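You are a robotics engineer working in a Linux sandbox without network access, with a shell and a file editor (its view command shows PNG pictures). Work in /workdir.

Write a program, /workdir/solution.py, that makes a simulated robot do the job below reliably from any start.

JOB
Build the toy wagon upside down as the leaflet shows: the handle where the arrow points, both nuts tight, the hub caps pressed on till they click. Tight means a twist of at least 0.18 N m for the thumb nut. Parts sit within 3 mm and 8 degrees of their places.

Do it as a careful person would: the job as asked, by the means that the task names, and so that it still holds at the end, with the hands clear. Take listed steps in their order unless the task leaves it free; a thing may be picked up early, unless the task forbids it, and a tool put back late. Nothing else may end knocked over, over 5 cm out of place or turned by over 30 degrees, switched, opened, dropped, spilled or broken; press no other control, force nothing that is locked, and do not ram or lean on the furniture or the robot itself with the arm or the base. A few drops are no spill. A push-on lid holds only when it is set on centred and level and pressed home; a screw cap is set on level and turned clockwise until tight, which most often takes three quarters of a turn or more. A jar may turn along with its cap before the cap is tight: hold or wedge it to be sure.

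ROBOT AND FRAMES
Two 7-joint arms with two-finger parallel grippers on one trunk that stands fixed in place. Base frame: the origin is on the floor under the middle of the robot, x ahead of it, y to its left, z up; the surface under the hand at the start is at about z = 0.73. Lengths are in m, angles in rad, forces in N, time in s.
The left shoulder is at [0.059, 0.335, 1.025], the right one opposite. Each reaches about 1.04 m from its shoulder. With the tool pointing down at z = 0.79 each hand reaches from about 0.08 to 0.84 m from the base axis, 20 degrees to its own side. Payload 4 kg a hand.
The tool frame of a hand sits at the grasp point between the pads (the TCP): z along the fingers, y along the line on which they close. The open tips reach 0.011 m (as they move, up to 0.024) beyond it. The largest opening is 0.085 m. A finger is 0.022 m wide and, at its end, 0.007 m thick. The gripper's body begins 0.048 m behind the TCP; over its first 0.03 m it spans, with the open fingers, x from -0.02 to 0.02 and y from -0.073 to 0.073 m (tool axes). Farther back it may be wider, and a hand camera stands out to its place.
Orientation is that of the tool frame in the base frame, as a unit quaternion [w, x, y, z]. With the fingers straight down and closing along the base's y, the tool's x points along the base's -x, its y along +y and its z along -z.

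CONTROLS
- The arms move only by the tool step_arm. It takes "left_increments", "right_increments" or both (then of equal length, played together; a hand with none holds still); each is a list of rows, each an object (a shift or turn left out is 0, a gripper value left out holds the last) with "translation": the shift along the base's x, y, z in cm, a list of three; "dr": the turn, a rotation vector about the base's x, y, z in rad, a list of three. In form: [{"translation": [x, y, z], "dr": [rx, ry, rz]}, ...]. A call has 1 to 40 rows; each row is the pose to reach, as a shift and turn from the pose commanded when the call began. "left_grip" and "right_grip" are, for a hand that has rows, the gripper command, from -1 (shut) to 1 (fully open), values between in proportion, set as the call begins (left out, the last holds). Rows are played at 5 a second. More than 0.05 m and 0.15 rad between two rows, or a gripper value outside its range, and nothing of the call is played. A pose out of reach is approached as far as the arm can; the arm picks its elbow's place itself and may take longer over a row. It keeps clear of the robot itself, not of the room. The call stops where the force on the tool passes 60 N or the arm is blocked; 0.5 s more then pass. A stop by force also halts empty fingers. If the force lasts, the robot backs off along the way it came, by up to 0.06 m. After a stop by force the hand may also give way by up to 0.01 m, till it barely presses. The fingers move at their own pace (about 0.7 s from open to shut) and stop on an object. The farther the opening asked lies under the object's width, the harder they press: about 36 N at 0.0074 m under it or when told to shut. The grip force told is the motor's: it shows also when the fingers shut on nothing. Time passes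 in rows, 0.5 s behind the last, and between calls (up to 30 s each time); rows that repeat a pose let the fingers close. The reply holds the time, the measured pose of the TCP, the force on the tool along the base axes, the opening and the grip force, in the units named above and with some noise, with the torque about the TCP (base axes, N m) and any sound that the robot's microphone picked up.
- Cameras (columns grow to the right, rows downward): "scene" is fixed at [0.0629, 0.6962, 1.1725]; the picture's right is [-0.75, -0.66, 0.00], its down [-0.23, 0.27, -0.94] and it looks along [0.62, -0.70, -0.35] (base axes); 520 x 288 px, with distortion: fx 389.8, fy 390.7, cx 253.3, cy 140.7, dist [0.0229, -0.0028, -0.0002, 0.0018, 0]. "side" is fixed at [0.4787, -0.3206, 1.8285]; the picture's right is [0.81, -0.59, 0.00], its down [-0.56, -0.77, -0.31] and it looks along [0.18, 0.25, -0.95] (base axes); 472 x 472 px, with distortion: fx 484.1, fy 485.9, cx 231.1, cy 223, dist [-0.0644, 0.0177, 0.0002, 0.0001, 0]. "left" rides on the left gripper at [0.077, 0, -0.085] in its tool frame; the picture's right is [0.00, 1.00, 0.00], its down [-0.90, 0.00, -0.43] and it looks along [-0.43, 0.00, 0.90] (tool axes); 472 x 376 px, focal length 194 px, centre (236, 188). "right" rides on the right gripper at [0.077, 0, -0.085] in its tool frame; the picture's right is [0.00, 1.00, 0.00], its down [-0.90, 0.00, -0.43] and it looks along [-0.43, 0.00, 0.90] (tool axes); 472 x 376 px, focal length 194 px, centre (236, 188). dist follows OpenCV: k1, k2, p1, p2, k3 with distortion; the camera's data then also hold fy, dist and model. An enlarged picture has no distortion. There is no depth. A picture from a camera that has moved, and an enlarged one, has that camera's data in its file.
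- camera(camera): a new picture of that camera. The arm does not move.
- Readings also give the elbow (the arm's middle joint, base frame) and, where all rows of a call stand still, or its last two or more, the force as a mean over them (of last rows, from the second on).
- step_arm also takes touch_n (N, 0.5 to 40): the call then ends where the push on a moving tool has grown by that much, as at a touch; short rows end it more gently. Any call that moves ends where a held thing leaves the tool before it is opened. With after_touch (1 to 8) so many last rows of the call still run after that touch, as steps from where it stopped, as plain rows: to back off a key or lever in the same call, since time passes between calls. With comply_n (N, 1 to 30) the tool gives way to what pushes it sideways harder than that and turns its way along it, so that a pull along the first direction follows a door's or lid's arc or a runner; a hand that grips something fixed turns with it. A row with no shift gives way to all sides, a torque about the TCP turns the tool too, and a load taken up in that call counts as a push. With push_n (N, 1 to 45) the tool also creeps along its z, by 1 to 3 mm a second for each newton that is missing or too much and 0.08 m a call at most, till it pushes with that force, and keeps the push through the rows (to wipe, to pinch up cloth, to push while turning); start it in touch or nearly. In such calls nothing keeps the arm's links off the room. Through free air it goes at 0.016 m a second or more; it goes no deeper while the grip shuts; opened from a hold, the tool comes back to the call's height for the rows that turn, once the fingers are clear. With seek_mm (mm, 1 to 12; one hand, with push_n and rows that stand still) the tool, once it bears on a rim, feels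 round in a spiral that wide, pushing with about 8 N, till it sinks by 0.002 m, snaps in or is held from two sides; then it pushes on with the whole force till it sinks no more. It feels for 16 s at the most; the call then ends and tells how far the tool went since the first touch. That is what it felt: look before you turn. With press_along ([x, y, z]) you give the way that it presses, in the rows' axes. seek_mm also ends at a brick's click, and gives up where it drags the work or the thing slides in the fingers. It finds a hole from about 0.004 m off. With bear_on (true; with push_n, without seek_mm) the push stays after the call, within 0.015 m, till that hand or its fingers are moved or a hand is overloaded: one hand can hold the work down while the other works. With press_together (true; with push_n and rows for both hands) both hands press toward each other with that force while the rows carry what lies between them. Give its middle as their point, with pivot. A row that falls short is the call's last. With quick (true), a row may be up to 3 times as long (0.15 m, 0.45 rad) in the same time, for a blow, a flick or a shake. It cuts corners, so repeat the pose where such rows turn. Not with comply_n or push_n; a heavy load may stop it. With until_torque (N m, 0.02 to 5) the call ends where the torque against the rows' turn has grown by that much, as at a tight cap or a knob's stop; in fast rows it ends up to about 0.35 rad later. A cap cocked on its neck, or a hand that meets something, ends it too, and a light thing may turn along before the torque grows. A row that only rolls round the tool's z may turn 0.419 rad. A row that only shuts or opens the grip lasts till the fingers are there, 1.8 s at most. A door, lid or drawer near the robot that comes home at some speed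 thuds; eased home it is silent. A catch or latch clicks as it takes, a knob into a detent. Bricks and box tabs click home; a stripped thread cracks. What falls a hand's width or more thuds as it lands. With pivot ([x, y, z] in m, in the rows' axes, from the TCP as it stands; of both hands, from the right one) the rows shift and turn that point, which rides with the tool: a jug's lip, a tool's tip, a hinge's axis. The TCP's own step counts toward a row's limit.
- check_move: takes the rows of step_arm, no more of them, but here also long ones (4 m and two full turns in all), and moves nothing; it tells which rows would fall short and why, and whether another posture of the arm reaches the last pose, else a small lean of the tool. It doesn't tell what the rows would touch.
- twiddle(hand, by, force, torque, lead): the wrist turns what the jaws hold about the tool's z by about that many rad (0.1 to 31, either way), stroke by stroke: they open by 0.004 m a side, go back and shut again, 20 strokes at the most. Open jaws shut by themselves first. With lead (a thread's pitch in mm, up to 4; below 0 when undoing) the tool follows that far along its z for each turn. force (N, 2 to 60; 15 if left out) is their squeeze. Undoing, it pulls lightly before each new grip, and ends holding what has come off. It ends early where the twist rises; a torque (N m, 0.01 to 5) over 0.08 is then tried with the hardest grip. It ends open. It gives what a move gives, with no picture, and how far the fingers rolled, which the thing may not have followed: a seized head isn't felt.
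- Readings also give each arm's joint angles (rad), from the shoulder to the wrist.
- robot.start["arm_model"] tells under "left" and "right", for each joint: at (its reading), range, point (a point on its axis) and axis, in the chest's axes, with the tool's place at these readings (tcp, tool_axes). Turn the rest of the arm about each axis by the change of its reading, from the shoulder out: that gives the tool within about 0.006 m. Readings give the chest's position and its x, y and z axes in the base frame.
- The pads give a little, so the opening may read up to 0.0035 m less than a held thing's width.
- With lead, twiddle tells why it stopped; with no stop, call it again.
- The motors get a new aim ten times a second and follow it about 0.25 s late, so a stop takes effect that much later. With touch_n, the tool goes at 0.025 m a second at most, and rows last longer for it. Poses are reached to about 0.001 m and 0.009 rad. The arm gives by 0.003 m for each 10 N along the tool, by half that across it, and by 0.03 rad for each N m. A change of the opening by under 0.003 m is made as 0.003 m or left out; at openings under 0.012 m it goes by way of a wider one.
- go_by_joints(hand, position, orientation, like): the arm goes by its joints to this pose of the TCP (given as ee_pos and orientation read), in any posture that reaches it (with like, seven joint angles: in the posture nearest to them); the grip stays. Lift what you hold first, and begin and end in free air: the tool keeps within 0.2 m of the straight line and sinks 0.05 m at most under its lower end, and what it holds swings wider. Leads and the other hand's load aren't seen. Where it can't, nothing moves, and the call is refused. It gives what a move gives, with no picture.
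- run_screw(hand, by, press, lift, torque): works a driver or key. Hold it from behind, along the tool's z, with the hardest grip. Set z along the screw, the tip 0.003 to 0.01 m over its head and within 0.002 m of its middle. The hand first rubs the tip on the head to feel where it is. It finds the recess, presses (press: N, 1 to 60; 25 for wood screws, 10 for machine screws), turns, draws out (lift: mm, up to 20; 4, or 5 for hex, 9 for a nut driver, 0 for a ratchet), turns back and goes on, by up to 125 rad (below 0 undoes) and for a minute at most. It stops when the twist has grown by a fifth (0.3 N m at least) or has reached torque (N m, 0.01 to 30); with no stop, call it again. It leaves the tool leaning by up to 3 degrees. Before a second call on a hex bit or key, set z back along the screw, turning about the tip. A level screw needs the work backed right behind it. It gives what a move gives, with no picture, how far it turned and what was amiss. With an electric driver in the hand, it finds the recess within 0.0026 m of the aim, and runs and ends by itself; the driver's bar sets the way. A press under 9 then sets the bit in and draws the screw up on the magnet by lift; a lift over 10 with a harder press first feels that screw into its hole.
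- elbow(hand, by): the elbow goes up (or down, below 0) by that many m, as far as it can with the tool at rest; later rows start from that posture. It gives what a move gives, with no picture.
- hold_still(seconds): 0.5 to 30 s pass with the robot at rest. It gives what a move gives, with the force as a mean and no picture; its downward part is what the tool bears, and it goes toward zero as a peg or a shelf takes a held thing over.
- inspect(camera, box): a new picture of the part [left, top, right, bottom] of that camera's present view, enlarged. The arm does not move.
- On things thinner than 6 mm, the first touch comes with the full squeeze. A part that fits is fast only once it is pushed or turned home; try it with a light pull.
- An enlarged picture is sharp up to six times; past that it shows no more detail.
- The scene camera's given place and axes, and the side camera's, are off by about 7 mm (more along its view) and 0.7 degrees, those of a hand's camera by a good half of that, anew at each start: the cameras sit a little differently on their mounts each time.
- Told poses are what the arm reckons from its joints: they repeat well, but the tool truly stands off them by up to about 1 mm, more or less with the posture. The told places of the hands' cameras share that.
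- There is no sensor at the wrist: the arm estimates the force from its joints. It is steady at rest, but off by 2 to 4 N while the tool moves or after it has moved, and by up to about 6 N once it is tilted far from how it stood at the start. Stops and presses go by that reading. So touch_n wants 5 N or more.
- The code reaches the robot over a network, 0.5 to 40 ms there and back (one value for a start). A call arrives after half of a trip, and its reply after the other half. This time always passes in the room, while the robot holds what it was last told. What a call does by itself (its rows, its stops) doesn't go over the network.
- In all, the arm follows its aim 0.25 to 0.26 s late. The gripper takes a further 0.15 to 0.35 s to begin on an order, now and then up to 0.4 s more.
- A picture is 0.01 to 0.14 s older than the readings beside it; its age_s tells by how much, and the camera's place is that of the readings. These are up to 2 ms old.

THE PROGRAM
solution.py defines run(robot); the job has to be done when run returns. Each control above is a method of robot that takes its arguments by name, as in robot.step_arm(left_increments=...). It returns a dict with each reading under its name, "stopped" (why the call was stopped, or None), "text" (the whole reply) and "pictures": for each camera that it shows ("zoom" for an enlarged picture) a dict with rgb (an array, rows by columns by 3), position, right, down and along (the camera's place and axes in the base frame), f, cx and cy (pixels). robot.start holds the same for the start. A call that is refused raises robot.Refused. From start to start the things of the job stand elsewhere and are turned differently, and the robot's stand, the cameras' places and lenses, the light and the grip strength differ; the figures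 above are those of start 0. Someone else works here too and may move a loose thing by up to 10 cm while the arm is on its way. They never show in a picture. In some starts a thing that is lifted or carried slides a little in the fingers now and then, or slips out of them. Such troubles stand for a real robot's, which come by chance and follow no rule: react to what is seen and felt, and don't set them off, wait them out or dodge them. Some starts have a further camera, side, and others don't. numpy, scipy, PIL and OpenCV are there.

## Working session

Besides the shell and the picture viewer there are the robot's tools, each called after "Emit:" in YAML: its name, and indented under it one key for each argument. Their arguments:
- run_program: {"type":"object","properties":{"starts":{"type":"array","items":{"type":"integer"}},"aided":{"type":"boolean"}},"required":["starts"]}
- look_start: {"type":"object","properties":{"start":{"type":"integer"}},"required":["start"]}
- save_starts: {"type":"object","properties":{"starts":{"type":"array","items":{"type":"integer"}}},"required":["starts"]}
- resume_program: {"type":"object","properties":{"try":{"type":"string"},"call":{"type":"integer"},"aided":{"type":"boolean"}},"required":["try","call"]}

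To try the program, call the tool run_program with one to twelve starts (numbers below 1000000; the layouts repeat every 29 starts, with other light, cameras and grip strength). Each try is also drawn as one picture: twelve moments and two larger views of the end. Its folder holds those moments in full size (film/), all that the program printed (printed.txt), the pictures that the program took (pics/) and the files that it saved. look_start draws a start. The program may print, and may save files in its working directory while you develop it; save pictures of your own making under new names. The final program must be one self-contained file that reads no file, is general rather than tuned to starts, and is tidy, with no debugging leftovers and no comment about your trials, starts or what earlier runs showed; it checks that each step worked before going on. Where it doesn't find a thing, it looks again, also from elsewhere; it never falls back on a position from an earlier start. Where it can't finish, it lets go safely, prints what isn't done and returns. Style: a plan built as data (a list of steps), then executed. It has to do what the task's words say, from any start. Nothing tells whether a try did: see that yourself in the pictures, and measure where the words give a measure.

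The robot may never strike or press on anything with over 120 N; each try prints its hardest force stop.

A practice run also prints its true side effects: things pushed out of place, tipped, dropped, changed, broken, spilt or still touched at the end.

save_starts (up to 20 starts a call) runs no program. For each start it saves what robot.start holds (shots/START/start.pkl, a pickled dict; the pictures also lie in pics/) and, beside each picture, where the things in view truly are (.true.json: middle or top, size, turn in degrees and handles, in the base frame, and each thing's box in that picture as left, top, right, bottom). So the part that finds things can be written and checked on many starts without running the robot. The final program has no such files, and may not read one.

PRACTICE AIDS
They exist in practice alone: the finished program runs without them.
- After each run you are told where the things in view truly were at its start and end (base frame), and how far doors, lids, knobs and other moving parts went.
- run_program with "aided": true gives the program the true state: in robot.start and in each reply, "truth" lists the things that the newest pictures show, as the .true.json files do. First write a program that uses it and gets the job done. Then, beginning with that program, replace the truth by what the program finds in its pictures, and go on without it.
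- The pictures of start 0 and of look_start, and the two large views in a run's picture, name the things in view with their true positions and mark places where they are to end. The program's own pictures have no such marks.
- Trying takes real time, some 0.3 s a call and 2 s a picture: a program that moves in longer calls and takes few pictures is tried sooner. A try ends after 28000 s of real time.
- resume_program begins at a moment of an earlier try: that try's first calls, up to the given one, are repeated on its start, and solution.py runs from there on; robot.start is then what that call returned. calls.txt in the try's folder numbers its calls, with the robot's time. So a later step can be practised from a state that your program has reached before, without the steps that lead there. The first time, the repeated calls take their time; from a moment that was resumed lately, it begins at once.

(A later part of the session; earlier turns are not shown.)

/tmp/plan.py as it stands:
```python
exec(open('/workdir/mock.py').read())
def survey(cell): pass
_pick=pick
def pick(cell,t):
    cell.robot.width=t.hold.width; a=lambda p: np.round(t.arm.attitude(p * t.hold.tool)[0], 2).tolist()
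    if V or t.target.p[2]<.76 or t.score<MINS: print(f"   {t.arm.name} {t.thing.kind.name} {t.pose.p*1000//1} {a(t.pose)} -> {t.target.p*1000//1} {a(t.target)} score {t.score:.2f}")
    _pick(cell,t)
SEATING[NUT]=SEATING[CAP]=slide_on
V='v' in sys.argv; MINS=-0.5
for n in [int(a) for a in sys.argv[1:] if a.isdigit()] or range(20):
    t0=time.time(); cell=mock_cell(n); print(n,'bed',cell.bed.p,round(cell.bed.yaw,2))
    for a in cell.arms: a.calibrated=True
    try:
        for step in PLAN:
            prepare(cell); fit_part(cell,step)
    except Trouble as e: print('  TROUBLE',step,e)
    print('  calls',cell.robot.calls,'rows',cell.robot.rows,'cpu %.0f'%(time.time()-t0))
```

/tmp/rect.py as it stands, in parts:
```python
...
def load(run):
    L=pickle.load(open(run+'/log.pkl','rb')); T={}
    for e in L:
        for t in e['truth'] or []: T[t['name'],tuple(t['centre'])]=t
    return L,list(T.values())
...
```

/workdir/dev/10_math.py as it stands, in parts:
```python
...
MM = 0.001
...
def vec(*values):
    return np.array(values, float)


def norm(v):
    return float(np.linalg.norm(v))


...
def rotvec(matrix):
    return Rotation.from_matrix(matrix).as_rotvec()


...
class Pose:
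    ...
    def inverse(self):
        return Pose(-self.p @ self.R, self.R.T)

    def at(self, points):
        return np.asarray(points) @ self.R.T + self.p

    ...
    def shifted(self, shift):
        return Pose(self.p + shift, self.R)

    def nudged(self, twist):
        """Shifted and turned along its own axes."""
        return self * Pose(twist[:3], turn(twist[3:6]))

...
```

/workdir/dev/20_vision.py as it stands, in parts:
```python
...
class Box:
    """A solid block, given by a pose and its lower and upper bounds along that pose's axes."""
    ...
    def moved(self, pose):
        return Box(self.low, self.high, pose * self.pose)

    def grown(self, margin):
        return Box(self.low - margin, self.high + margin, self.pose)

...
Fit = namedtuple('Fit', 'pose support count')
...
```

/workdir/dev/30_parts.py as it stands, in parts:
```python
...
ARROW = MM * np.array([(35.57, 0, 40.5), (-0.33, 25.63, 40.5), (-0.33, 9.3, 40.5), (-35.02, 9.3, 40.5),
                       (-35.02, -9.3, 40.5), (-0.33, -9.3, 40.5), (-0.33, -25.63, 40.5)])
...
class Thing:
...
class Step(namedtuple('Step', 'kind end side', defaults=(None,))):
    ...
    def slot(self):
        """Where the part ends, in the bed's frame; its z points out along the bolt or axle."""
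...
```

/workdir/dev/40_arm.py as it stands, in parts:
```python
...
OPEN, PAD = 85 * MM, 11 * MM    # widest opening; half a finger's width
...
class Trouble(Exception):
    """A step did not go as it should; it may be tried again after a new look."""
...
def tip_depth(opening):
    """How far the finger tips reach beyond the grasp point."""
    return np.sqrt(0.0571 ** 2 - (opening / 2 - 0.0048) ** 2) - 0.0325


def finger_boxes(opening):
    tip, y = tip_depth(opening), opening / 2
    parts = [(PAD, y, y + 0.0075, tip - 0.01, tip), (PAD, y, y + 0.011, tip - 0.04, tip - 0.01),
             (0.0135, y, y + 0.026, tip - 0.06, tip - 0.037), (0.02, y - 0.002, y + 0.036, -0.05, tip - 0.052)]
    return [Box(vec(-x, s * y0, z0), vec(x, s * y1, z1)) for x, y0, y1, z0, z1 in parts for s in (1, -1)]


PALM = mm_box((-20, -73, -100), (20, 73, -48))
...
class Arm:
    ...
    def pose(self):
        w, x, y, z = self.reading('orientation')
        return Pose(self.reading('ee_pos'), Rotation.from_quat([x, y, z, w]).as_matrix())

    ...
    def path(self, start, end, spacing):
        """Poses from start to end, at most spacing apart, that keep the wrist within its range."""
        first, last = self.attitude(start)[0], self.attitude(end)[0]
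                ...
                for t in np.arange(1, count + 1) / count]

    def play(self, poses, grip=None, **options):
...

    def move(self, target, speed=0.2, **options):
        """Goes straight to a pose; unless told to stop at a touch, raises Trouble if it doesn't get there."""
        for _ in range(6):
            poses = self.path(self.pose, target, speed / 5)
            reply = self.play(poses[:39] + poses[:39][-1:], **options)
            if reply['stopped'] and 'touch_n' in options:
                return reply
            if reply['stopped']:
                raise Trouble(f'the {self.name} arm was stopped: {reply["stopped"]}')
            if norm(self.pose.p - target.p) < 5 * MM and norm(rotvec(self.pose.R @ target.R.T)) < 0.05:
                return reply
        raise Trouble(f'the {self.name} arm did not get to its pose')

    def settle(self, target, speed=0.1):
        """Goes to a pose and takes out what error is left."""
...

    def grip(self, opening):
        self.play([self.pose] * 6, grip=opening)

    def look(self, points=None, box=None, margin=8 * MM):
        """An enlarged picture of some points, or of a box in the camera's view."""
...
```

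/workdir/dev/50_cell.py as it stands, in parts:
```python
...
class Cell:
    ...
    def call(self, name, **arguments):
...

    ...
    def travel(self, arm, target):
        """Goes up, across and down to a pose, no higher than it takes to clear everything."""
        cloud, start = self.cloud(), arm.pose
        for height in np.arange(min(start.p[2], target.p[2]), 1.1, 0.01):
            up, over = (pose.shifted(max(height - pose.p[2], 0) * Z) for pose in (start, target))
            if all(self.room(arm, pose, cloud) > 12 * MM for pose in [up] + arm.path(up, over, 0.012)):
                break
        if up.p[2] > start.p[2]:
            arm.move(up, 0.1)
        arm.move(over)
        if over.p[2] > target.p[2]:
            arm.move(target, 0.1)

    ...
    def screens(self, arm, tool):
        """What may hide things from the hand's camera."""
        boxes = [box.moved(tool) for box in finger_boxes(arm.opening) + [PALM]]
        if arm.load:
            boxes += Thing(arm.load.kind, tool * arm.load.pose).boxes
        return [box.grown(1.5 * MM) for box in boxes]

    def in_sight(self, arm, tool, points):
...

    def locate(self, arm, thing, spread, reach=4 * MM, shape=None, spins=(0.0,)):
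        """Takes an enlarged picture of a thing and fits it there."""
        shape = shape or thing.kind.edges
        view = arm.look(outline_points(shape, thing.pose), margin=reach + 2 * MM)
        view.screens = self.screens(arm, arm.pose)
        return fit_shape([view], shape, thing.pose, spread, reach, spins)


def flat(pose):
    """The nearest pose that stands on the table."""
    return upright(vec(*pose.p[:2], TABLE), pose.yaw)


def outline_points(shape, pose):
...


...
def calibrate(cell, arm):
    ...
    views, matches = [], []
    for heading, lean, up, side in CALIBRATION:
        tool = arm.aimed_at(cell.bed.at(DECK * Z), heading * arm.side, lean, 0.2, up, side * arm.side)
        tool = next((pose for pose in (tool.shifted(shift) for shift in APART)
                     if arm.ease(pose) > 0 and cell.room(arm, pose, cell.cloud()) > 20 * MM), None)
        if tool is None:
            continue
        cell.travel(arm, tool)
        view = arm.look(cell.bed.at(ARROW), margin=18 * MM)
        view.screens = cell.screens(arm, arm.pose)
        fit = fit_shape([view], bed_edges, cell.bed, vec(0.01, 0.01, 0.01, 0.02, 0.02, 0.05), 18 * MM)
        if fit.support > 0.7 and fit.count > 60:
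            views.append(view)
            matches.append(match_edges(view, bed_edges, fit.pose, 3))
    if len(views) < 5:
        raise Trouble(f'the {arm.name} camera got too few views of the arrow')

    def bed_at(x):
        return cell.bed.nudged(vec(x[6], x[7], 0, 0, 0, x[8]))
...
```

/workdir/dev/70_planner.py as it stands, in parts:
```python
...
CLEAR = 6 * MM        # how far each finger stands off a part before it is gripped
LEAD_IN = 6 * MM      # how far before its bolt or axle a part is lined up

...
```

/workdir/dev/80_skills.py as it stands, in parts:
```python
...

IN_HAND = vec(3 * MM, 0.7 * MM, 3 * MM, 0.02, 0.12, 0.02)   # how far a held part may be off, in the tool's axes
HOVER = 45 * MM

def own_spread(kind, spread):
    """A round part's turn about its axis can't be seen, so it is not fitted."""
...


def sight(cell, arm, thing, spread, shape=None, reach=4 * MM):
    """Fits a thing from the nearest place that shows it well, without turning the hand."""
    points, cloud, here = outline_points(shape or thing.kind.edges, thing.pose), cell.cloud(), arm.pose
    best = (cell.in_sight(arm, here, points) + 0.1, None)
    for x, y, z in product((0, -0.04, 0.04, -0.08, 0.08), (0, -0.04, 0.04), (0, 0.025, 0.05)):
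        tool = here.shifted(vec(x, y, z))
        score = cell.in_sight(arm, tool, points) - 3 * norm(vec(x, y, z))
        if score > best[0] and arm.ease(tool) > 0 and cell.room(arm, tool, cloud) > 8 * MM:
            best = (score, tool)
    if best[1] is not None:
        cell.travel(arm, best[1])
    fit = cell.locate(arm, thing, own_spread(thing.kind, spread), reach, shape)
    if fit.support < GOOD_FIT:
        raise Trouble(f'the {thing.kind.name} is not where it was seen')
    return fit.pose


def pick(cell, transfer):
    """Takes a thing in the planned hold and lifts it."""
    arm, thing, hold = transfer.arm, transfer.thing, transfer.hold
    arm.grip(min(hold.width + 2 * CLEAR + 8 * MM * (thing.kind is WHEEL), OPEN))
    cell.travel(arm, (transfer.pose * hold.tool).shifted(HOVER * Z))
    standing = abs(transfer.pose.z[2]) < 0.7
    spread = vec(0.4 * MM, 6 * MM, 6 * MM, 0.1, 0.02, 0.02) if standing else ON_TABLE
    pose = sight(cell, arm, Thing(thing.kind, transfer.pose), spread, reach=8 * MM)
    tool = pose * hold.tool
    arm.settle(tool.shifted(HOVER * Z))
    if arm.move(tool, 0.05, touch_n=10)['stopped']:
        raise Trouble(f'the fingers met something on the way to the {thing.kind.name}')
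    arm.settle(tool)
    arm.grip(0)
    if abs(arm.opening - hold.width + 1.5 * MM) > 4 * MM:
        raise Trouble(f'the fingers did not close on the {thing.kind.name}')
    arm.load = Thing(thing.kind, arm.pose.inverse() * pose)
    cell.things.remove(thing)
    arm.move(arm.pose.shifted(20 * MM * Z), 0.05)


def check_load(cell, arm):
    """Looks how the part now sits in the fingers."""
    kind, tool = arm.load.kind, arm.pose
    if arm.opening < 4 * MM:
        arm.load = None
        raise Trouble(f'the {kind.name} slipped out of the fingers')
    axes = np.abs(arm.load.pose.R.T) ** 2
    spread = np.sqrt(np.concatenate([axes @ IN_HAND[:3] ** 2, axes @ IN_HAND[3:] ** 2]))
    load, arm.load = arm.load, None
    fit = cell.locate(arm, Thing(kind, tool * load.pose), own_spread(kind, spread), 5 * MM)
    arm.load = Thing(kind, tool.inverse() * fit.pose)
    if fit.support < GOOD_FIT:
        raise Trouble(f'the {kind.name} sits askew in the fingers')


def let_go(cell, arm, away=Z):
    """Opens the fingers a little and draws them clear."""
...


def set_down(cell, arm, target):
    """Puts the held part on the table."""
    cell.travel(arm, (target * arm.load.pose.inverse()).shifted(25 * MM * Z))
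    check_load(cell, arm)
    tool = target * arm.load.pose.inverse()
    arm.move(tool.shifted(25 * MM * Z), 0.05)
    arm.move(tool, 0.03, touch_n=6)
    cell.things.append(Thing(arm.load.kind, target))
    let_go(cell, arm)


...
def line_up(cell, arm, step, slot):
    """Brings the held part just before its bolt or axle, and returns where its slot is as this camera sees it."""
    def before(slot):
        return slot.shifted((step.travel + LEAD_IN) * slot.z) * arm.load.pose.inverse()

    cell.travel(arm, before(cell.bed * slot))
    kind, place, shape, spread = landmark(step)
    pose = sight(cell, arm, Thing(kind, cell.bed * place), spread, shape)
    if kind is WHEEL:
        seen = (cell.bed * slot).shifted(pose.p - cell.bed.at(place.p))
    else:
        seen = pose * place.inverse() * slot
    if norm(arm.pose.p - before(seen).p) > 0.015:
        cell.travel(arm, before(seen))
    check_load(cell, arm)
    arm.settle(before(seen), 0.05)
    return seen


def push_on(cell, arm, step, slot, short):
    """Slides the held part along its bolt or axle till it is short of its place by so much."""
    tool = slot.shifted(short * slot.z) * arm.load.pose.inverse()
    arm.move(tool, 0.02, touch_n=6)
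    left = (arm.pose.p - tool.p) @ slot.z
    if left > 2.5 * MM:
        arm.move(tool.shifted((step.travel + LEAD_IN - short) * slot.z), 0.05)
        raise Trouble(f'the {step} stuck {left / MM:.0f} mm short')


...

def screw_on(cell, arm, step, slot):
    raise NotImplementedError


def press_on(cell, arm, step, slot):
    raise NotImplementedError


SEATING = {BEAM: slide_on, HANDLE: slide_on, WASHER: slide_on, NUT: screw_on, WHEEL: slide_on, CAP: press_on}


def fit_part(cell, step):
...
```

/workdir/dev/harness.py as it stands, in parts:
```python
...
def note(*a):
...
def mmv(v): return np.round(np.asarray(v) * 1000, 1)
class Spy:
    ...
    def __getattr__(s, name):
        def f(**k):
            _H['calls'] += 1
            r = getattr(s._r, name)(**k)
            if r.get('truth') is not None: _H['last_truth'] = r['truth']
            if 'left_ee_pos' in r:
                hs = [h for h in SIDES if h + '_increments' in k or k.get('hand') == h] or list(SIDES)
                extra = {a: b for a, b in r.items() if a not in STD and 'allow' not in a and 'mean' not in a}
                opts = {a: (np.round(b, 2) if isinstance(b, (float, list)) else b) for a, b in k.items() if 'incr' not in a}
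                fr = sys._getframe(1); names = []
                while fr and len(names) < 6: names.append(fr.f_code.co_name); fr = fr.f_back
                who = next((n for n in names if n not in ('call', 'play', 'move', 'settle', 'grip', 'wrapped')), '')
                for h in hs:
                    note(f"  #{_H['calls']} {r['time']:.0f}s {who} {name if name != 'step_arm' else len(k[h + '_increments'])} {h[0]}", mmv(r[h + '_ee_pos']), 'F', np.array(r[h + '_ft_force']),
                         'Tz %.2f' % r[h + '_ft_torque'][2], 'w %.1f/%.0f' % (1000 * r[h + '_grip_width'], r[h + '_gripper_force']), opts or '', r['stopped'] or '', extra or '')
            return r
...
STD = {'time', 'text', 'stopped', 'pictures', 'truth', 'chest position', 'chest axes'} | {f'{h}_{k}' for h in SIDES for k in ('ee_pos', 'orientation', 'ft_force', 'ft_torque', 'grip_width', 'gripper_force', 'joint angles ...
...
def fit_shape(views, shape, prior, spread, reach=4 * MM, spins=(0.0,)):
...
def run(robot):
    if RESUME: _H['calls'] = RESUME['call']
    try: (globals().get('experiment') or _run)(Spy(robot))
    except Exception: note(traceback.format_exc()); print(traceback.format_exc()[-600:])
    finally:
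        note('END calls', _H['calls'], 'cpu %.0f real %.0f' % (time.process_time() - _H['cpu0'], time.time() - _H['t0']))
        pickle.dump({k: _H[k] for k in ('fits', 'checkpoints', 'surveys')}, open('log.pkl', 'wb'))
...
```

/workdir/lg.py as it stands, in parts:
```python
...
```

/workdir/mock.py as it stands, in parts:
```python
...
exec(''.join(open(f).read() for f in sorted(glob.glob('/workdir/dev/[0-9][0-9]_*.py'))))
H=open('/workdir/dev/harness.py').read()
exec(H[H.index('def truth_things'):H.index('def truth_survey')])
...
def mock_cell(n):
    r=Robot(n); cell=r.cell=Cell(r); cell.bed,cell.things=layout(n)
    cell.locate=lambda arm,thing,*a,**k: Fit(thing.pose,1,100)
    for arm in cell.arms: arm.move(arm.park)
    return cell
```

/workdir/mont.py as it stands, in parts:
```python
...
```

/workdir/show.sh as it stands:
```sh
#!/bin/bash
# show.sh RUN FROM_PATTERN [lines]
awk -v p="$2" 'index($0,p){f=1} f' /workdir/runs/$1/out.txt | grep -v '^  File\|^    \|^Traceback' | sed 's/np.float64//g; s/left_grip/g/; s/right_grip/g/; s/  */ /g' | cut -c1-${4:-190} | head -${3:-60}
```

```bash
cd /workdir && python3 - <<'E'
import pickle,numpy as np
from scipy.spatial.transform import Rotation as R
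np.set_printoptions(precision=1,suppress=True,linewidth=220)
O=pickle.load(open('runs/009_start0/x1.pkl','rb'))
cmd=np.cumsum([o[1] for o in O],0); E=np.array([o[2] for o in O])-cmd; E-=E.mean(0)
A=np.array([R.from_matrix(o[3]@O[0][3].T).as_rotvec() for o in O]); A-=A.mean(0)
for t in dict.fromkeys(o[0] for o in O):
    m=np.array([o[0]==t for o in O]); print(t,'std',E[m].std(0).round(2).tolist(),'rot mrad',(A[m].std(0)*1e3)); print(E[m].T)
E
```

```text
zero std [0.0, 0.05, 0.05] rot mrad [0.3 0.6 0.1]
[[ 0.1  0.1  0.1  0.1  0.1  0.1]
 [-0.   0.1 -0.  -0.  -0.   0.1]
 [ 0.1  0.   0.   0.1  0.1  0.1]]
s0.01 std [0.0, 0.04, 0.04] rot mrad [0.2 0.5 0.1]
[[ 0.1  0.1  0.1  0.1  0.1  0.1  0.1  0.1  0.1  0.1  0.1  0.1]
 [-0.  -0.   0.1 -0.  -0.  -0.   0.1  0.1 -0.  -0.  -0.  -0. ]
 [ 0.1  0.1  0.1  0.1  0.   0.1  0.1  0.1  0.   0.1  0.1  0.1]]
s0.1 std [0.05, 0.04, 0.04] rot mrad [0. 0. 0.]
[[ 0.   0.1  0.   0.1  0.   0.1  0.   0.1  0.   0.1  0.   0.1]
 [-0.  -0.   0.1 -0.  -0.  -0.   0.1 -0.  -0.  -0.   0.1 -0. ]
 [ 0.1  0.1  0.1  0.   0.   0.1  0.1  0.1  0.1  0.1  0.1  0. ]]
s0.4 std [0.2, 0.04, 0.04] rot mrad [0. 0. 0.]
[[-0.3  0.1 -0.3  0.1 -0.3  0.1 -0.3  0.1 -0.3  0.1 -0.3  0.1]
 [-0.  -0.   0.1 -0.  -0.   0.1 -0.  -0.  -0.   0.1 -0.  -0. ]
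 [ 0.1  0.1  0.1  0.1  0.1  0.1  0.1  0.   0.1  0.1  0.   0.1]]
s2 std [0.21, 0.13, 0.15] rot mrad [0.5 0.5 1. ]
[[-0.3  0.2 -0.3  0.1 -0.3  0.  -0.2  0.2  0.3  0.   0.2 -0.1]
 [-0.   0.1 -0.2 -0.1 -0.   0.1 -0.2 -0.  -0.   0.2 -0.   0.2]
 [ 0.  -0.2  0.   0.   0.2 -0.1  0.  -0.2  0.2 -0.2  0.2 -0.2]]
s10 std [0.31, 0.22, 0.3] rot mrad [0.5 0.8 1.2]
[[-0.1  0.  -0.1  0.2  0.8  0.6  0.   0.   0.1 -0.3  0.5  0. ]
 [ 0.3  0.4 -0.2  0.4 -0.   0.2 -0.1  0.1 -0.2 -0.2  0.2  0.1]
 [ 0.4 -0.4  0.1 -0.5  0.2 -0.2  0.1 -0.3 -0.1 -0.6  0.1 -0.4]]
ramp.2 std [0.35, 0.13, 0.17] rot mrad [0.4 0.8 0.2]
[[-0.1 -0.3 -0.5  0.1 -0.3 -0.5 -0.7  0.5  0.3  0.1 -0.1 -0.3 -0.5  0.3]
 [ 0.1  0.1 -0.   0.2  0.2  0.2  0.2  0.1  0.1  0.1  0.1  0.1  0.1  0.6]
 [-0.6 -0.6 -0.6 -0.2 -0.3 -0.3 -0.3 -0.3 -0.3 -0.2 -0.2 -0.2 -0.2  0. ]]
hold std [0.35, 0.11, 0.13] rot mrad [0.5 0.8 0.7]
[[-0.3  0.3 -0.2  0.6 -0.2  0.4 -0.4  0.4  0.   0.5]
 [ 0.1  0.2 -0.   0.1 -0.   0.2 -0.   0.1 -0.2  0.1]
 [ 0.3  0.5  0.1  0.2  0.1  0.1  0.2  0.3  0.1  0.1]]
back std [0.3, 0.16, 0.2] rot mrad [0.4 0.9 1. ]
[[ 0.2  0.2  0.1 -0.2 -0.4 -0.1 -0.5  0.5  0.3  0. ]
 [ 0.1 -0.  -0.1 -0.2  0.2 -0.   0.1  0.4 -0.  -0. ]
 [ 0.   0.2  0.1  0.4  0.1  0.5  0.1 -0.1  0.1 -0.2]]
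touch std [0.09, 0.07, 0.12] rot mrad [0.5 0.7 0.7]
[[ 0.1 -0.1  0.  -0.1 -0.1 -0.1  0.1  0.  -0.1 -0.2]
 [-0.1 -0.  -0.   0.1 -0.1 -0.  -0.  -0.1 -0.1  0.1]
 [ 0.  -0.1  0.  -0.3  0.   0.   0.2  0.   0.1  0. ]]
comply std [0.11, 0.07, 0.1] rot mrad [0.4 0.9 0.5]
[[ 0.1 -0.2 -0.2  0.   0.  -0.2 -0.1 -0.2]
 [-0.  -0.   0.1 -0.  -0.1 -0.1 -0.   0.1]
 [ 0.   0.   0.  -0.1  0.  -0.3  0.  -0.1]]
dr0 std [0.0, 0.0, 0.0] rot mrad [0.5 0.8 0.6]
[[-0.2 -0.2 -0.2 -0.2 -0.2 -0.2 -0.2 -0.2]
 [ 0.1  0.1  0.1  0.1  0.1  0.1  0.1  0.1]
 [ 0.   0.   0.   0.   0.   0.   0.   0. ]]
```

```bash
cd /workdir && ls runs/008_start0/film; python3 - <<'E'
from PIL import Image
import glob
f=sorted(glob.glob('/workdir/runs/008_start0/film/*'))
print([Image.open(x).size for x in f]); print(Image.open('/workdir/runs/008_start0/film.png').size)
E
```

```text
00_0s.png
01_13s.png
02_26s.png
03_45s.png
04_56s.png
05_70s.png
06_81s.png
07_92s.png
08_104s.png
09_125s.png
10_141s.png
11_150s.png
[(640, 400), (640, 400), (640, 400), (640, 400), (640, 400), (640, 400), (640, 400), (640, 400), (640, 400), (640, 400), (640, 400), (640, 400)]
(1280, 1000)
```

View /workdir/runs/008_start0/film.png

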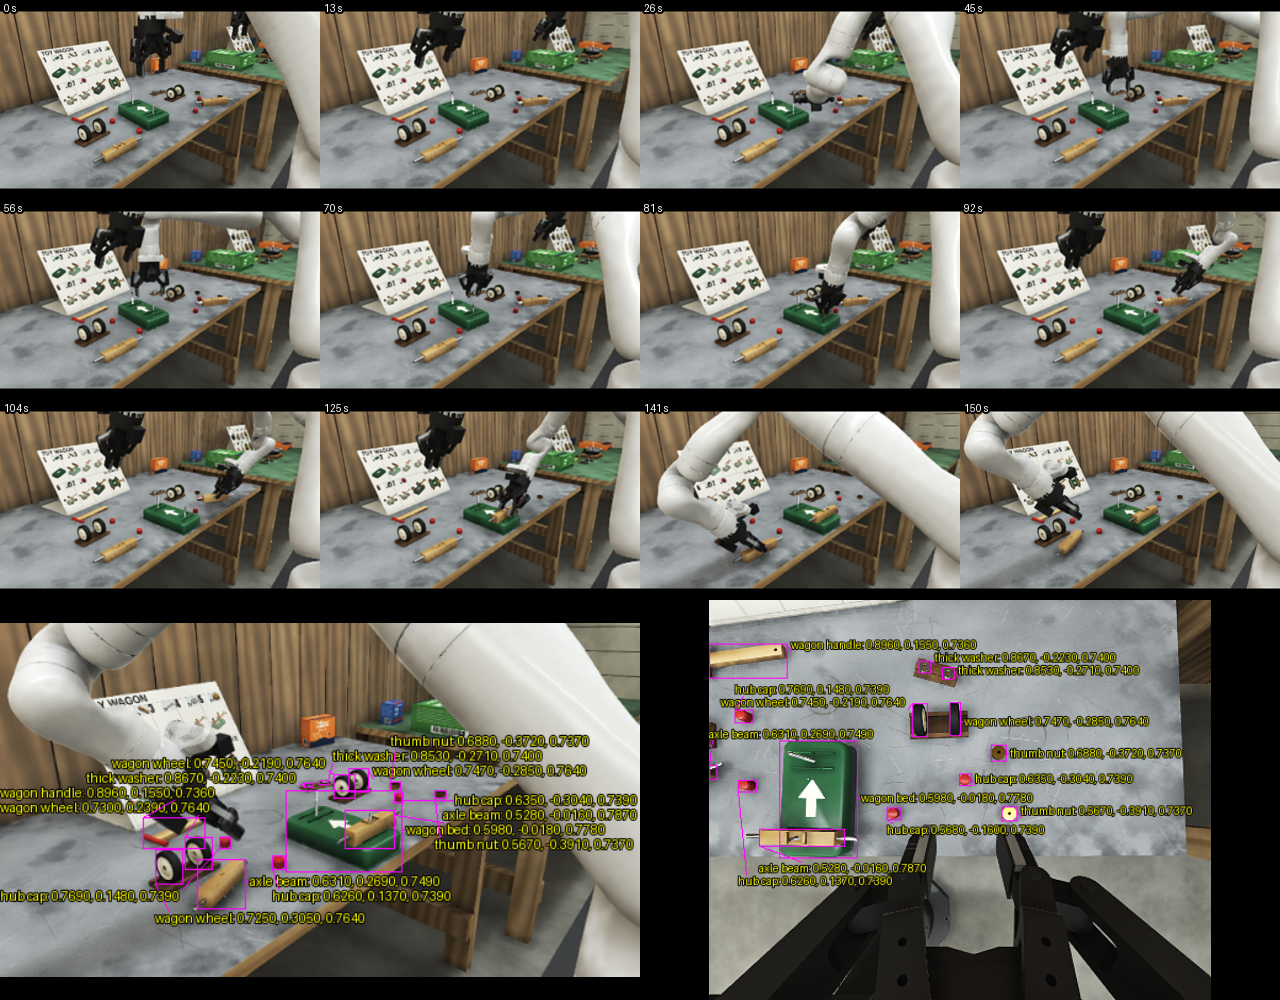

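```bash
cd /workdir && python3 fv.py 008_start0 15 1 2.2
```

```text
(no output)
```

View /tmp/a.png

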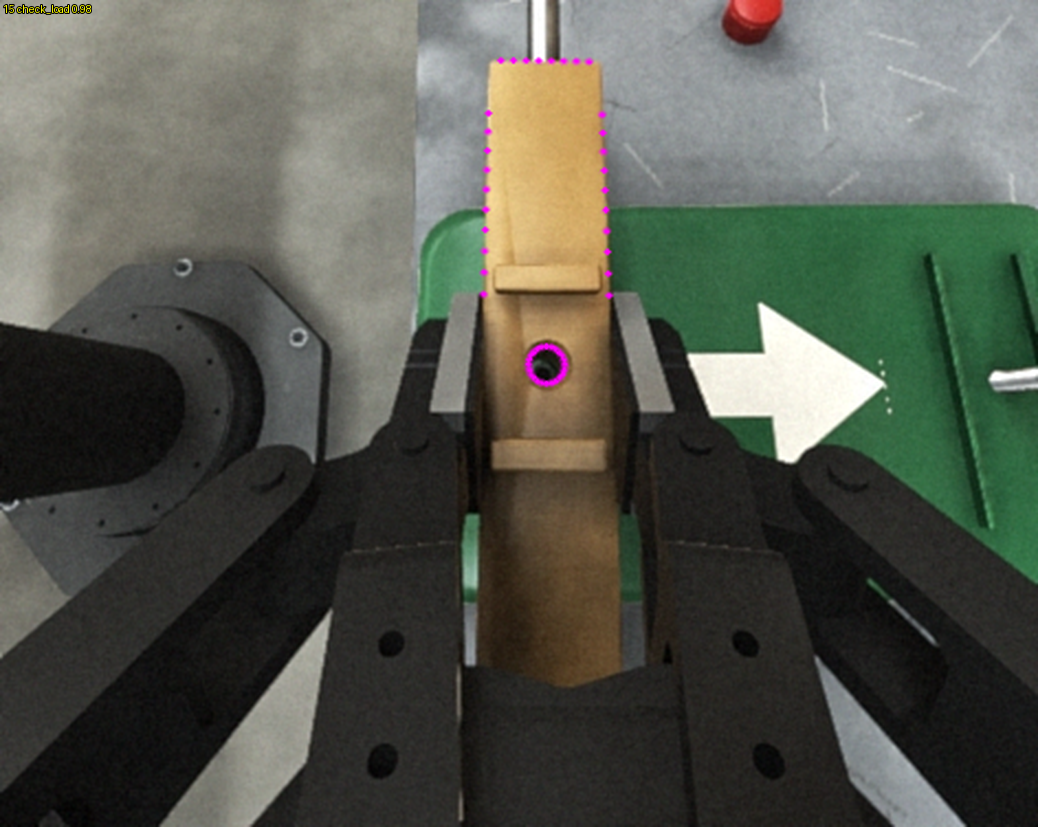

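```bash
cd /workdir && python3 - <<'E'
s=open('dev/40_arm.py').read()
a=s.index("def finger_boxes"); b=s.index("PALM = ")
s=s[:a]+'''def finger_boxes(opening, margin=0.0):
    """The fingers' bulk, with a margin on all sides but the inner."""
    tip, y = tip_depth(opening), opening / 2
    parts = [(PAD, y, y + 0.0075, tip - 0.01, tip), (PAD, y, y + 0.011, tip - 0.038, tip - 0.01),
             (0.0135, y + 0.003, y + 0.026, tip - 0.06, tip - 0.037), (0.02, y, y + 0.036, -0.05, tip - 0.058)]
    return [Box(vec(-x - margin, s * y0, z0), vec(x + margin, s * (y1 + margin), z1 + margin))
            for x, y0, y1, z0, z1 in parts for s in (1, -1)]


'''+s[b:]
a=s.index("    def move(self"); b=s.index("    def grip(self")
s=s[:a]+'''    def move(self, target, speed=0.2):
        """Goes straight to a pose, and raises Trouble if it doesn't get there."""
        for _ in range(4):
            poses = self.path(self.pose, target, speed / 5)[:39]
            stopped = self.play(poses + poses[-1:])['stopped']
            if stopped:
                raise Trouble(f'the {self.name} arm was {stopped}')
            if norm(self.pose.p - target.p) < 5 * MM and norm(rotvec(self.pose.R @ target.R.T)) < 0.05:
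                return
        raise Trouble(f'the {self.name} arm did not get to its pose')

    def creep(self, *targets, touch=8.0, step=4 * MM):
        """Goes slowly, and so more exactly, through some poses; tells whether a touch stopped it."""
        poses = [pose for start, end in zip((self.pose,) + targets, targets) for pose in self.path(start, end, step)]
        return bool(self.play(poses + poses[-1:], touch_n=touch)['stopped'])

'''+s[b:]
open('dev/40_arm.py','w').write(s)

s=open('dev/50_cell.py').read()
s=s.replace('''        boxes = [box.moved(tool) for box in finger_boxes(arm.opening) + [PALM]]
        if arm.load:
            boxes += Thing(arm.load.kind, tool * arm.load.pose).boxes
        return [box.grown(1.5 * MM) for box in boxes]
''','''        boxes = finger_boxes(arm.opening, 1.5 * MM) + [PALM]
        boxes += [box.grown(1.5 * MM) for box in arm.load.boxes] if arm.load else []
        return [box.moved(tool) for box in boxes]
''')
a=s.index("    def locate(self"); b=s.index("def flat(")
s=s[:a]+'''    def picture(self, arm, points, margin):
        view = arm.look(points, margin=margin)
        view.screens = self.screens(arm, arm.pose)
        return view


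'''+s[b:]
s=s.replace('''        view = arm.look(cell.bed.at(ARROW), margin=18 * MM)
        view.screens = cell.screens(arm, arm.pose)
''','''        view = cell.picture(arm, cell.bed.at(ARROW), 18 * MM)
''').replace("cloud) > 12 * MM for pose","cloud) > 10 * MM for pose")
open('dev/50_cell.py','w').write(s)

s=open('dev/70_planner.py').read()
s=s.replace("LEAD_IN = 6 * MM      #","LEAD_IN = 13 * MM     #")
open('dev/70_planner.py','w').write(s)

s=open('dev/80_skills.py').read()
s=s.replace('''IN_HAND = vec(3 * MM, 0.7 * MM, 3 * MM, 0.02, 0.12, 0.02)   # how far a held part may be off, in the tool's axes
''','''# How far a held part may be off, along and about the tool's axes: as gripped, and if it has slid.
GRIPPED = vec(1.5 * MM, 0.7 * MM, 1.5 * MM, 0.006, 0.006, 0.006)
SLID = vec(6 * MM, 0.7 * MM, 6 * MM, 0.02, 0.2, 0.02)
''')
s=s.replace('''    fit = cell.locate(arm, thing, own_spread(thing.kind, spread), reach, shape)
''','''    view = cell.picture(arm, points, reach + 2 * MM)
    fit = fit_shape([view], shape, thing.pose, own_spread(thing.kind, spread), reach)
''').replace("    points, cloud, here = outline_points(shape or thing.kind.edges, thing.pose)","    shape = shape or thing.kind.edges\n    points, cloud, here = outline_points(shape, thing.pose)")
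s=s.replace('''    arm.settle(tool.shifted(HOVER * Z))
    if arm.move(tool, 0.05, touch_n=10)['stopped']:
        raise Trouble(f'the fingers met something on the way to the {thing.kind.name}')
    arm.settle(tool)
''','''    if norm(arm.pose.p - tool.p - HOVER * Z) > 0.015:
        cell.travel(arm, tool.shifted(HOVER * Z))
    if arm.creep(tool.shifted((HOVER - 5 * MM) * Z), tool.shifted(4 * MM * Z)) or arm.creep(tool):
        raise Trouble(f'the fingers met something on the way to the {thing.kind.name}')
''').replace("arm.pose.inverse() * pose)\n    cell.things.remove","arm.pose.inverse() * squared(pose, tool, arm.pose))\n    cell.things.remove")
s=s.replace("def pick(cell","""def squared(pose, planned, tool):
    \"\"\"A part's pose once closing fingers have centred it between them.\"\"\"
    return pose.shifted((tool.p - planned.p) @ tool.y * tool.y)


def pick(cell""")
a=s.index("    axes = np.abs(arm.load"); b=s.index("    arm.load = Thing(kind, tool.inverse()")
s=s[:a]+'''    pose, axes, arm.load = tool * arm.load.pose, arm.load.pose.R.T ** 2, None
    view = cell.picture(arm, outline_points(kind.edges, pose), 7 * MM)
    fit = None
    for spread, reach in ((GRIPPED, 2 * MM), (SLID, 7 * MM)):
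        spread = np.sqrt(np.concatenate([axes @ spread[:3] ** 2, axes @ spread[3:] ** 2]))
        trial = fit_shape([view], kind.edges, pose, own_spread(kind, spread), reach)
        fit = trial if fit is None or trial.support > fit.support + 0.1 else fit
'''+s[b:]
s=s.replace('''    arm.move(tool.shifted(25 * MM * Z), 0.05)
    arm.move(tool, 0.03, touch_n=6)
''','''    arm.creep(tool.shifted(20 * MM * Z), tool, touch=6)
''')
s=s.replace('''    def before(slot):
        return slot.shifted((step.travel + LEAD_IN) * slot.z) * arm.load.pose.inverse()
''','''    def before(slot, lead=LEAD_IN):
        return slot.shifted((step.travel + lead) * slot.z) * arm.load.pose.inverse()
''').replace("    arm.settle(before(seen), 0.05)\n","    arm.creep(before(seen, 6 * MM))\n")
s=s.replace('''    arm.move(tool, 0.02, touch_n=6)
''','''    arm.creep(tool.shifted((step.travel + 2 * MM - short) * slot.z), tool, touch=6)
''')
s=s.replace('''def screw_on(cell, arm, step, slot):
    raise NotImplementedError
''','''def screw_on(cell, arm, step, slot):
    tool = slot * arm.load.pose.inverse()
    arm.creep(tool.shifted((step.travel + 2 * MM) * Z), tool, touch=6, step=1.5 * MM)
    note('nut', mmv(arm.pose.p - tool.p))
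    for k in range(3):
        arm.play([arm.pose.nudged(vec(0, 0, 0, 0, 0, 0.2 * i)) for i in range(1, 5)], push_n=6)
    for k in range(4):
        note(cell.call('twiddle', hand=arm.name, by=12, force=20, torque=0.25, lead=1.0)['text'][-400:])
        note('nut', mmv(arm.pose.p - tool.p))
    let_go(cell, arm)
''')
open('dev/80_skills.py','w').write(s)
s=open('mock.py').read()
s=s.replace("    cell.locate=lambda arm,thing,*a,**k: Fit(thing.pose,1,100)\n","    cell.picture=lambda *a: None\n    globals()['fit_shape']=lambda v,s,prior,*a: Fit(prior,1,100)\n")
open('mock.py','w').write(s)
s=open('dev/harness.py').read()
s=s.replace("'settle', ","'creep', ")
s=s.replace("if a not in STD and 'allow' not in a and 'mean' not in a}","if a not in STD and 'allow' not in a and 'mean' not in a and not a.startswith('stopped')}")
s=s.replace("print(traceback.format_exc()[-600:])","print(traceback.format_exc()[-150:])")
open('dev/harness.py','w').write(s)
E
python3 /tmp/plan.py 9 | cut -c1-150;  python3 build.py truth
```

```text
9 bed [0.64 0.   0.73] -0.02
   left cap [710. 105. 730.] [-0.79, 0.5, -0.0] -> [740. 140. 730.] [-1.05, 0.5, -0.0] score 1.94
   left handle [856. 204. 730.] [0.35, 0.3, -0.0] -> [735. 350. 730.] [-0.52, 0.3, -0.0] score 1.95
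   left handle [735. 350. 730.] [1.05, 0.4, -0.0] -> [667.  -3. 800.] [0.09, 0.4, -0.0] score -0.66
  calls 274 rows 1910 cpu 8
```

Emit:
run_program:
  starts: [16]
  aided: true

```text
start 16: the program ran to its end; ended at 224 s after 150 calls; force stops 0; side effects: tw handle is still touched; picture: runs/010_start16/film.png
truly, at the start (base frame, m): wagon bed middle [0.648, -0.036, 0.778], turned -57.0 degrees; axle beam middle [0.541, 0.284, 0.747], turned -98.0 degrees; wagon wheel middle [0.741, 0.229, 0.764], turned 177.0 degrees; wagon wheel middle [0.738, 0.163, 0.764], turned 177.0 degrees; thick washer middle [0.837, -0.123, 0.74], turned -84.0 degrees; axle beam middle [0.531, -0.233, 0.747], turned -76.0 degrees; wagon wheel middle [0.735, -0.223, 0.764], turned -23.0 degrees; wagon wheel middle [0.709, -0.283, 0.764], turned -23.0 degrees; thick washer middle [0.842, -0.173, 0.74], turned -84.0 degrees; wagon handle middle [0.828, 0.209, 0.736], turned -3.0 degrees; hub cap middle [0.601, 0.138, 0.739], turned -57.0 degrees; hub cap middle [0.665, 0.152, 0.739], turned -78.0 degrees; thumb nut middle [0.552, -0.373, 0.737], turned -65.0 degrees; hub cap middle [0.613, -0.226, 0.739], turned -99.0 degrees; hub cap middle [0.622, -0.305, 0.739], turned -96.0 degrees; thumb nut middle [0.711, -0.366, 0.737], turned -107.0 degrees
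truly, at the end (base frame, m): wagon bed middle [0.598, -0.01, 0.778], turned -85.0 degrees; axle beam middle [0.541, 0.284, 0.747], turned -98.0 degrees; wagon wheel middle [0.741, 0.229, 0.764], turned 177.0 degrees; wagon wheel middle [0.738, 0.163, 0.764], turned 177.0 degrees; thick washer middle [0.837, -0.123, 0.74], turned -84.0 degrees; axle beam middle [0.528, -0.017, 0.787], turned -85.0 degrees; wagon wheel middle [0.735, -0.223, 0.764], turned -23.0 degrees; wagon wheel middle [0.709, -0.283, 0.764], turned -23.0 degrees; thick washer middle [0.842, -0.173, 0.74], turned -84.0 degrees; wagon handle middle [0.73, 0.1, 0.828], turned -78.0 degrees; hub cap middle [0.601, 0.138, 0.739], turned -57.0 degrees; hub cap middle [0.665, 0.152, 0.739], turned -78.0 degrees; thumb nut middle [0.552, -0.373, 0.737], turned -65.0 degrees; hub cap middle [0.613, -0.226, 0.739], turned -99.0 degrees; hub cap middle [0.622, -0.305, 0.739], turned -96.0 degrees; thumb nut middle [0.711, -0.366, 0.737], turned -107.0 degrees
ion.py", line 595, in move
    raise Trouble(f'the {self.name} arm did not get to its pose')
<run_path>.Trouble: the left arm did not get to its pose
```

```bash
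cd /workdir && ./show.sh 010_start16 'fit_part rear beam' 200 230 | grep -v 'pick 6\|survey' | sed -n '16,100p'
```

```text
 #91 143s line_up 3 l [526.9 -1.6 850.4] F [ 0.1 -5.3 0. ] Tz 0.23 w 24.1/37 {'touch_n': (8.0)} 
 #92 147s push_on 15 l [526.6 -2.7 800.5] F [ 0.1 -4.5 -1.2] Tz 0.19 w 24.1/38 {'touch_n': 6} 
 #93 149s let_go 6 l [526.6 -2.7 800.5] F [ 0.1 -4.3 -0.8] Tz 0.21 w 38.3/0 {'g': (-0.1)} 
 #94 150s let_go 4 l [526.8 -2.5 835.1] F [-0.3 -4.4 0. ] Tz 0.01 w 38.3/0 
 #95 154s travel 16 l [ 549.5 300. 1040.1] F [-1.8 -1.9 -1.5] Tz 0.26 w 38.3/0 
 truth on wagon [('beam', [-70.3, -0.9, 40.0])] bed [598. -10. 730.] 5
fit_part front beam [#97 cpu 3 real 108]
pick left beam [541. 284. 730.] [1.43, 0.74, -0.0] -> [667.7 -3.9 770. ] [-1.48, 0.74, -0.0] score 0.32 [#97 cpu 4 real 108]
 #99 158s travel 15 l [546.4 290.7 956.1] F [-1.8 -0.9 -2.1] Tz 0.15 w 35.7/0 {'left hand out of reach, approached as far as the arm can': 'row 6 (row 6: the arm would meet the other arm; short by 0.016 m and 0.105 rad)'}
 #100 159s travel 10 l [546.5 290.9 956.1] F [-1.8 -0.7 -2.1] Tz 0.15 w 35.7/0 {'left hand out of reach, approached as far as the arm can': 'row 1 (row 1: the arm would meet the other arm; short by 0.017 m and 0.105 rad)'}
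 #101 160s travel 10 l [546.5 290.8 956.1] F [-1.8 -0.9 -2.1] Tz 0.16 w 35.7/0 {'left hand out of reach, approached as far as the arm can': 'row 1 (row 1: the arm would meet the other arm; short by 0.017 m and 0.105 rad)'}
 #102 161s travel 10 l [546.5 290.8 956.1] F [-1.7 -0.9 -2.1] Tz 0.16 w 35.7/0 {'left hand out of reach, approached as far as the arm can': 'row 1 (row 1: the arm would meet the other arm; short by 0.017 m and 0.105 rad)'}
TROUBLE pick the left arm did not get to its pose
 #103 162s travel 6 l [ 550. 300.7 1039.8] F [-2.7 0. -0.8] Tz 0.03 w 35.7/0 
 truth on wagon [('beam', [-70.3, -0.9, 40.0])] bed [598. -10. 730.] 5
fit_part front beam [#105 cpu 4 real 114]
pick left beam [541. 284. 730.] [1.43, 0.74, -0.0] -> [667.7 -3.9 770. ] [-1.48, 0.74, -0.0] score 0.32 [#105 cpu 4 real 114]
 #107 166s travel 15 l [546.8 292.3 964.9] F [-1.9 -1.2 -1.1] Tz 0.37 w 35.7/0 {'left hand out of reach, approached as far as the arm can': 'row 5 (row 5: the arm would meet the other arm; short by 0.008 m and 0.052 rad)'}
 #108 167s travel 10 l [546.9 292.4 965.3] F [-2. -1.2 -1.2] Tz 0.37 w 35.7/0 {'left hand out of reach, approached as far as the arm can': 'row 1 (row 1: the arm would meet the other arm; short by 0.018 m and 0.105 rad)'}
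 #109 167s travel 11 l [546.9 292.4 965.3] F [-2. -1.2 -1.1] Tz 0.35 w 35.7/0 {'left hand out of reach, approached as far as the arm can': 'row 1 (row 1: the arm would meet the other arm; short by 0.016 m and 0.105 rad)'}
 #110 168s travel 11 l [546.9 292.5 965.3] F [-1.9 -1.1 -1.1] Tz 0.37 w 35.7/0 {'left hand out of reach, approached as far as the arm can': 'row 1 (row 1: the arm would meet the other arm; short by 0.016 m and 0.105 rad)'}
TROUBLE pick the left arm did not get to its pose
 #111 170s travel 6 l [ 549.3 301.1 1040.5] F [-2.4 -0.9 -2. ] Tz 0.21 w 35.7/0 
 truth on wagon [('beam', [-70.3, -0.9, 40.0])] bed [598. -10. 730.] 5
fit_part front beam [#113 cpu 4 real 119]
pick left beam [541. 284. 730.] [1.43, 0.74, -0.0] -> [667.7 -3.9 770. ] [-1.48, 0.74, -0.0] score 0.32 [#113 cpu 4 real 119]
 #115 174s travel 15 l [546.4 291.6 956.5] F [-2.3 -0.4 -1.8] Tz 0.47 w 35.7/0 {'left hand out of reach, approached as far as the arm can': 'row 6 (row 6: the arm would meet the other arm; short by 0.017 m and 0.105 rad)'}
 #116 175s travel 10 l [546.3 291.6 956.5] F [-2.3 -0.4 -1.7] Tz 0.46 w 35.7/0 {'left hand out of reach, approached as far as the arm can': 'row 1 (row 1: the arm would meet the other arm; short by 0.017 m and 0.105 rad)'}
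 #117 176s travel 10 l [546.3 291.6 956.5] F [-2.4 -0.4 -1.7] Tz 0.46 w 35.7/0 {'left hand out of reach, approached as far as the arm can': 'row 1 (row 1: the arm would meet the other arm; short by 0.017 m and 0.105 rad)'}
 #118 176s travel 10 l [546.3 291.6 956.5] F [-2.4 -0.4 -1.7] Tz 0.47 w 35.7/0 {'left hand out of reach, approached as far as the arm can': 'row 1 (row 1: the arm would meet the other arm; short by 0.017 m and 0.105 rad)'}
TROUBLE pick the left arm did not get to its pose
 #119 178s travel 6 l [ 549.9 300. 1040.6] F [-1.1 -1.6 -1.9] Tz 0.19 w 35.7/0 
 truth on wagon [('beam', [-70.3, -0.9, 40.0])] bed [598. -10. 730.] 5
fit_part front handle [#121 cpu 4 real 125]
pick left handle [824.2 137.4 730. ] [-0.05, 0.5, -0.0] -> [650.7 285.8 730. ] [-1.05, 0.5, -0.0] score 1.90 [#121 cpu 5 real 126]
 #123 184s travel 11 l [851.3 286.7 802.2] F [-0.1 -1.2 -2.4] Tz 0.20 w 23.5/0 
 fit19 pick handle_edges sup 1.00 n 116 at [824.1 138.6 730. ] d [-0.1 1.2 0. ] dr [-0. 0. 0.4]
 #125 187s pick 13 l [851.6 287. 762.4] F [-1.2 -2. -1.3] Tz 0.32 w 23.5/0 {'touch_n': (8.0)} 
 #126 188s pick 3 l [850.1 287.8 757.6] F [-1. -1.1 -1.3] Tz 0.10 w 23.5/0 {'touch_n': (8.0)} 
 #128 192s pick 4 l [851. 287.8 777.8] F [-1.1 -0.9 -2.1] Tz -0.02 w 11.9/38 
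set_down [#128 cpu 5 real 134]
 #129 193s travel 5 l [850. 288. 838.2] F [-1.1 -0.7 -2.3] Tz 0.00 w 11.9/38 
 #130 196s travel 11 l [790.5 344.5 837.6] F [-0.4 -1.2 -1.7] Tz 0.14 w 11.9/38 
 #131 197s travel 4 l [790. 343.1 782.7] F [-0.3 -2. -2. ] Tz 0.27 w 11.9/38 
 fit20 check_load handle_edges sup 0.91 n 58 at [650.8 284.4 754.9] d [0. 0. 0.2] dr [ 0. -0. -0.2]
 fit21 check_load handle_edges sup 0.91 n 57 at [650.9 284.3 756.1] d [0.2 0. 1.4] dr [ 4.5 2.3 -0.1]
 #133 200s set_down 9 l [790.3 344.9 757.7] F [ 0. -2. 1.2] Tz 0.21 w 11.9/38 {'touch_n': 6} 
 #134 202s let_go 6 l [790.4 345. 756.9] F [-0.1 -1.5 -0.7] Tz 0.06 w 25.5/0 {'g': (-0.39)} 
 #135 203s let_go 4 l [789.9 345.2 791.8] F [-1. -2.1 0. ] Tz 0.11 w 25.5/0 
 #136 206s travel 11 l [ 550.3 299.7 1040.1] F [-1.6 -1.4 -1.7] Tz 0.10 w 25.5/0 
 truth on wagon [('beam', [-70.3, -0.9, 40.0])] bed [598. -10. 730.] 5
pick left handle [651.9 285.2 730. ] [0.52, 0.4, -0.0] -> [667.7 -3.9 800. ] [0.09, 0.4, -0.0] score 0.34 [#138 cpu 5 real 146]
 #140 210s travel 8 l [687.2 305.5 801.9] F [-2.3 0.7 -1. ] Tz -0.16 w 36.5/0 
 fit22 pick handle_edges sup 1.00 n 138 at [651.5 285.2 730.3] d [-0.4 0.1 0.3] dr [ 0.1 -0.2 0.2]
 #142 213s pick 12 l [687. 305.7 762.5] F [-1.4 0. -1.8] Tz 0.11 w 36.5/0 {'touch_n': (8.0)} 
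 #143 214s pick 3 l [686.5 305.4 758.1] F [-1.9 -0.8 -1.4] Tz 0.12 w 36.5/0 {'touch_n': (8.0)} 
 #145 218s pick 4 l [686.3 305.2 778.9] F [-0.7 -0.9 -3.7] Tz -0.03 w 24.1/38 
line_up [#145 cpu 5 real 155]
 #146 220s travel 4 l [686. 305.4 818.6] F [ 0. 0.1 -1.9] Tz -0.07 w 24.1/38 
 #147 222s travel 9 l [699.5 108.4 849.3] F [-1.3 0.1 -1.4] Tz 0.02 w 24.1/38 {'left hand out of reach, approached as far as the arm can': 'row 6 (row 6: joint 7 at its end (1 is at the shoulder); short by 0.033 m and 0.035 rad)'}
 #148 222s travel 4 l [700. 102.8 849.8] F [-1.6 1.3 -1.7] Tz -0.04 w 24.1/38 {'left hand out of reach, approached as far as the arm can': 'row 1 (row 1: joint 7 at its end (1 is at the shoulder); short by 0.032 m and 0.035 rad)'}
 #149 223s travel 4 l [699.5 98.1 849.9] F [-1.2 1.2 -1.7] Tz -0.04 w 24.1/38 {'left hand out of reach, approached as far as the arm can': 'row 1 (row 1: joint 7 at its end (1 is at the shoulder); short by 0.03 m and 0.035 rad)'}
 #150 224s travel 4 l [699.4 93.6 850.8] F [-1.1 1.5 -2.5] Tz -0.08 w 24.1/38 {'left hand out of reach, approached as far as the arm can': 'row 1 (row 1: joint 7 at its end (1 is at the shoulder); short by 0.029 m and 0.035 rad)'}
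TROUBLE line_up the left arm did not get to its pose
<run_path>.Trouble: the left arm did not get to its pose

END calls 150 cpu 5 real 160
```

```bash
cd /workdir && python3 mont.py /tmp/a.png 3 0.75 runs/010_start16/film/{01,03,04,05,07,08,09,10,11}_*.png; python3 - <<'E'
import pickle
s=pickle.load(open('/workdir/shots/0/start.pkl','rb'))
for h in ('left','right'):
    m=s['arm_model'][h]
    print(h, {k:v for k,v in m.items() if k!='joints'})
    for j in m.get('joints',[]): print('  ',j)
E
```

```text
left {'at': [-0.23265, 0.53686, -0.83497, 1.47027, 0.40352, 1.31319, 2.50594], 'range': [[-3.05433, 3.05433], [-2.19911, 2.19911], [-3.05433, 3.05433], [0.03491, 2.53073], [-3.05433, 3.05433], [-2.04204, 2.04204], [-3.05433, 3.05433]], 'point': [[0.06, 0.33, -0.1284], [0.0588, 0.3352, 0.0], [0.162, 0.3662, 0.1808], [0.2637, 0.3859, 0.364], [0.423, 0.2613, 0.3132], [0.5053, 0.2004, 0.2862], [0.5052, 0.2004, 0.1187]], 'axis': [[0.0, 0.0, -1.0], [-0.2306, 0.9731, 0.0], [0.4976, 0.1179, 0.8594], [0.4652, 0.7999, -0.3791], [0.7784, -0.5736, -0.2552], [0.5933, 0.8049, 0.0006], [0.0001, 0.0007, -1.0]], 'slides': [False, False, False, False, False, False, False], 'tcp': [0.5053, 0.2005, -0.0233], 'tool_axes': [[-1.0, -0.0004, -0.0001], [-0.0004, 1.0, 0.0007], [0.0001, 0.0007, -1.0]]}
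right {'at': [-0.73723, 0.58311, -1.43309, 1.50343, 0.5777, 1.55073, 2.45987], 'range': [[-3.05433, 3.05433], [-2.19911, 2.19911], [-3.05433, 3.05433], [0.03491, 2.53073], [-3.05433, 3.05433], [-2.04204, 2.04204], [-3.05433, 3.05433]], 'point': [[0.06, -0.33, -0.1284], [0.0564, -0.334, 0.0], [0.1379, -0.4166, 0.1756], [0.2203, -0.4902, 0.3547], [0.3788, -0.3547, 0.3542], [0.4609, -0.2879, 0.3521], [0.461, -0.2877, 0.1847]], 'axis': [[0.0, 0.0, 1.0], [0.6722, 0.7404, 0.0], [-0.4076, 0.3701, -0.8348], [-0.5199, 0.6575, 0.5454], [-0.7764, -0.6299, 0.0192], [-0.6301, 0.7765, -0.0007], [-0.0011, 0.0, 1.0]], 'slides': [False, False, False, False, False, False, False], 'tcp': [0.4612, -0.2877, 0.0426], 'tool_axes': [[-1.0, 0.0001, -0.0011], [0.0001, 1.0, 0.0], [0.0011, 0.0, -1.0]]}
```

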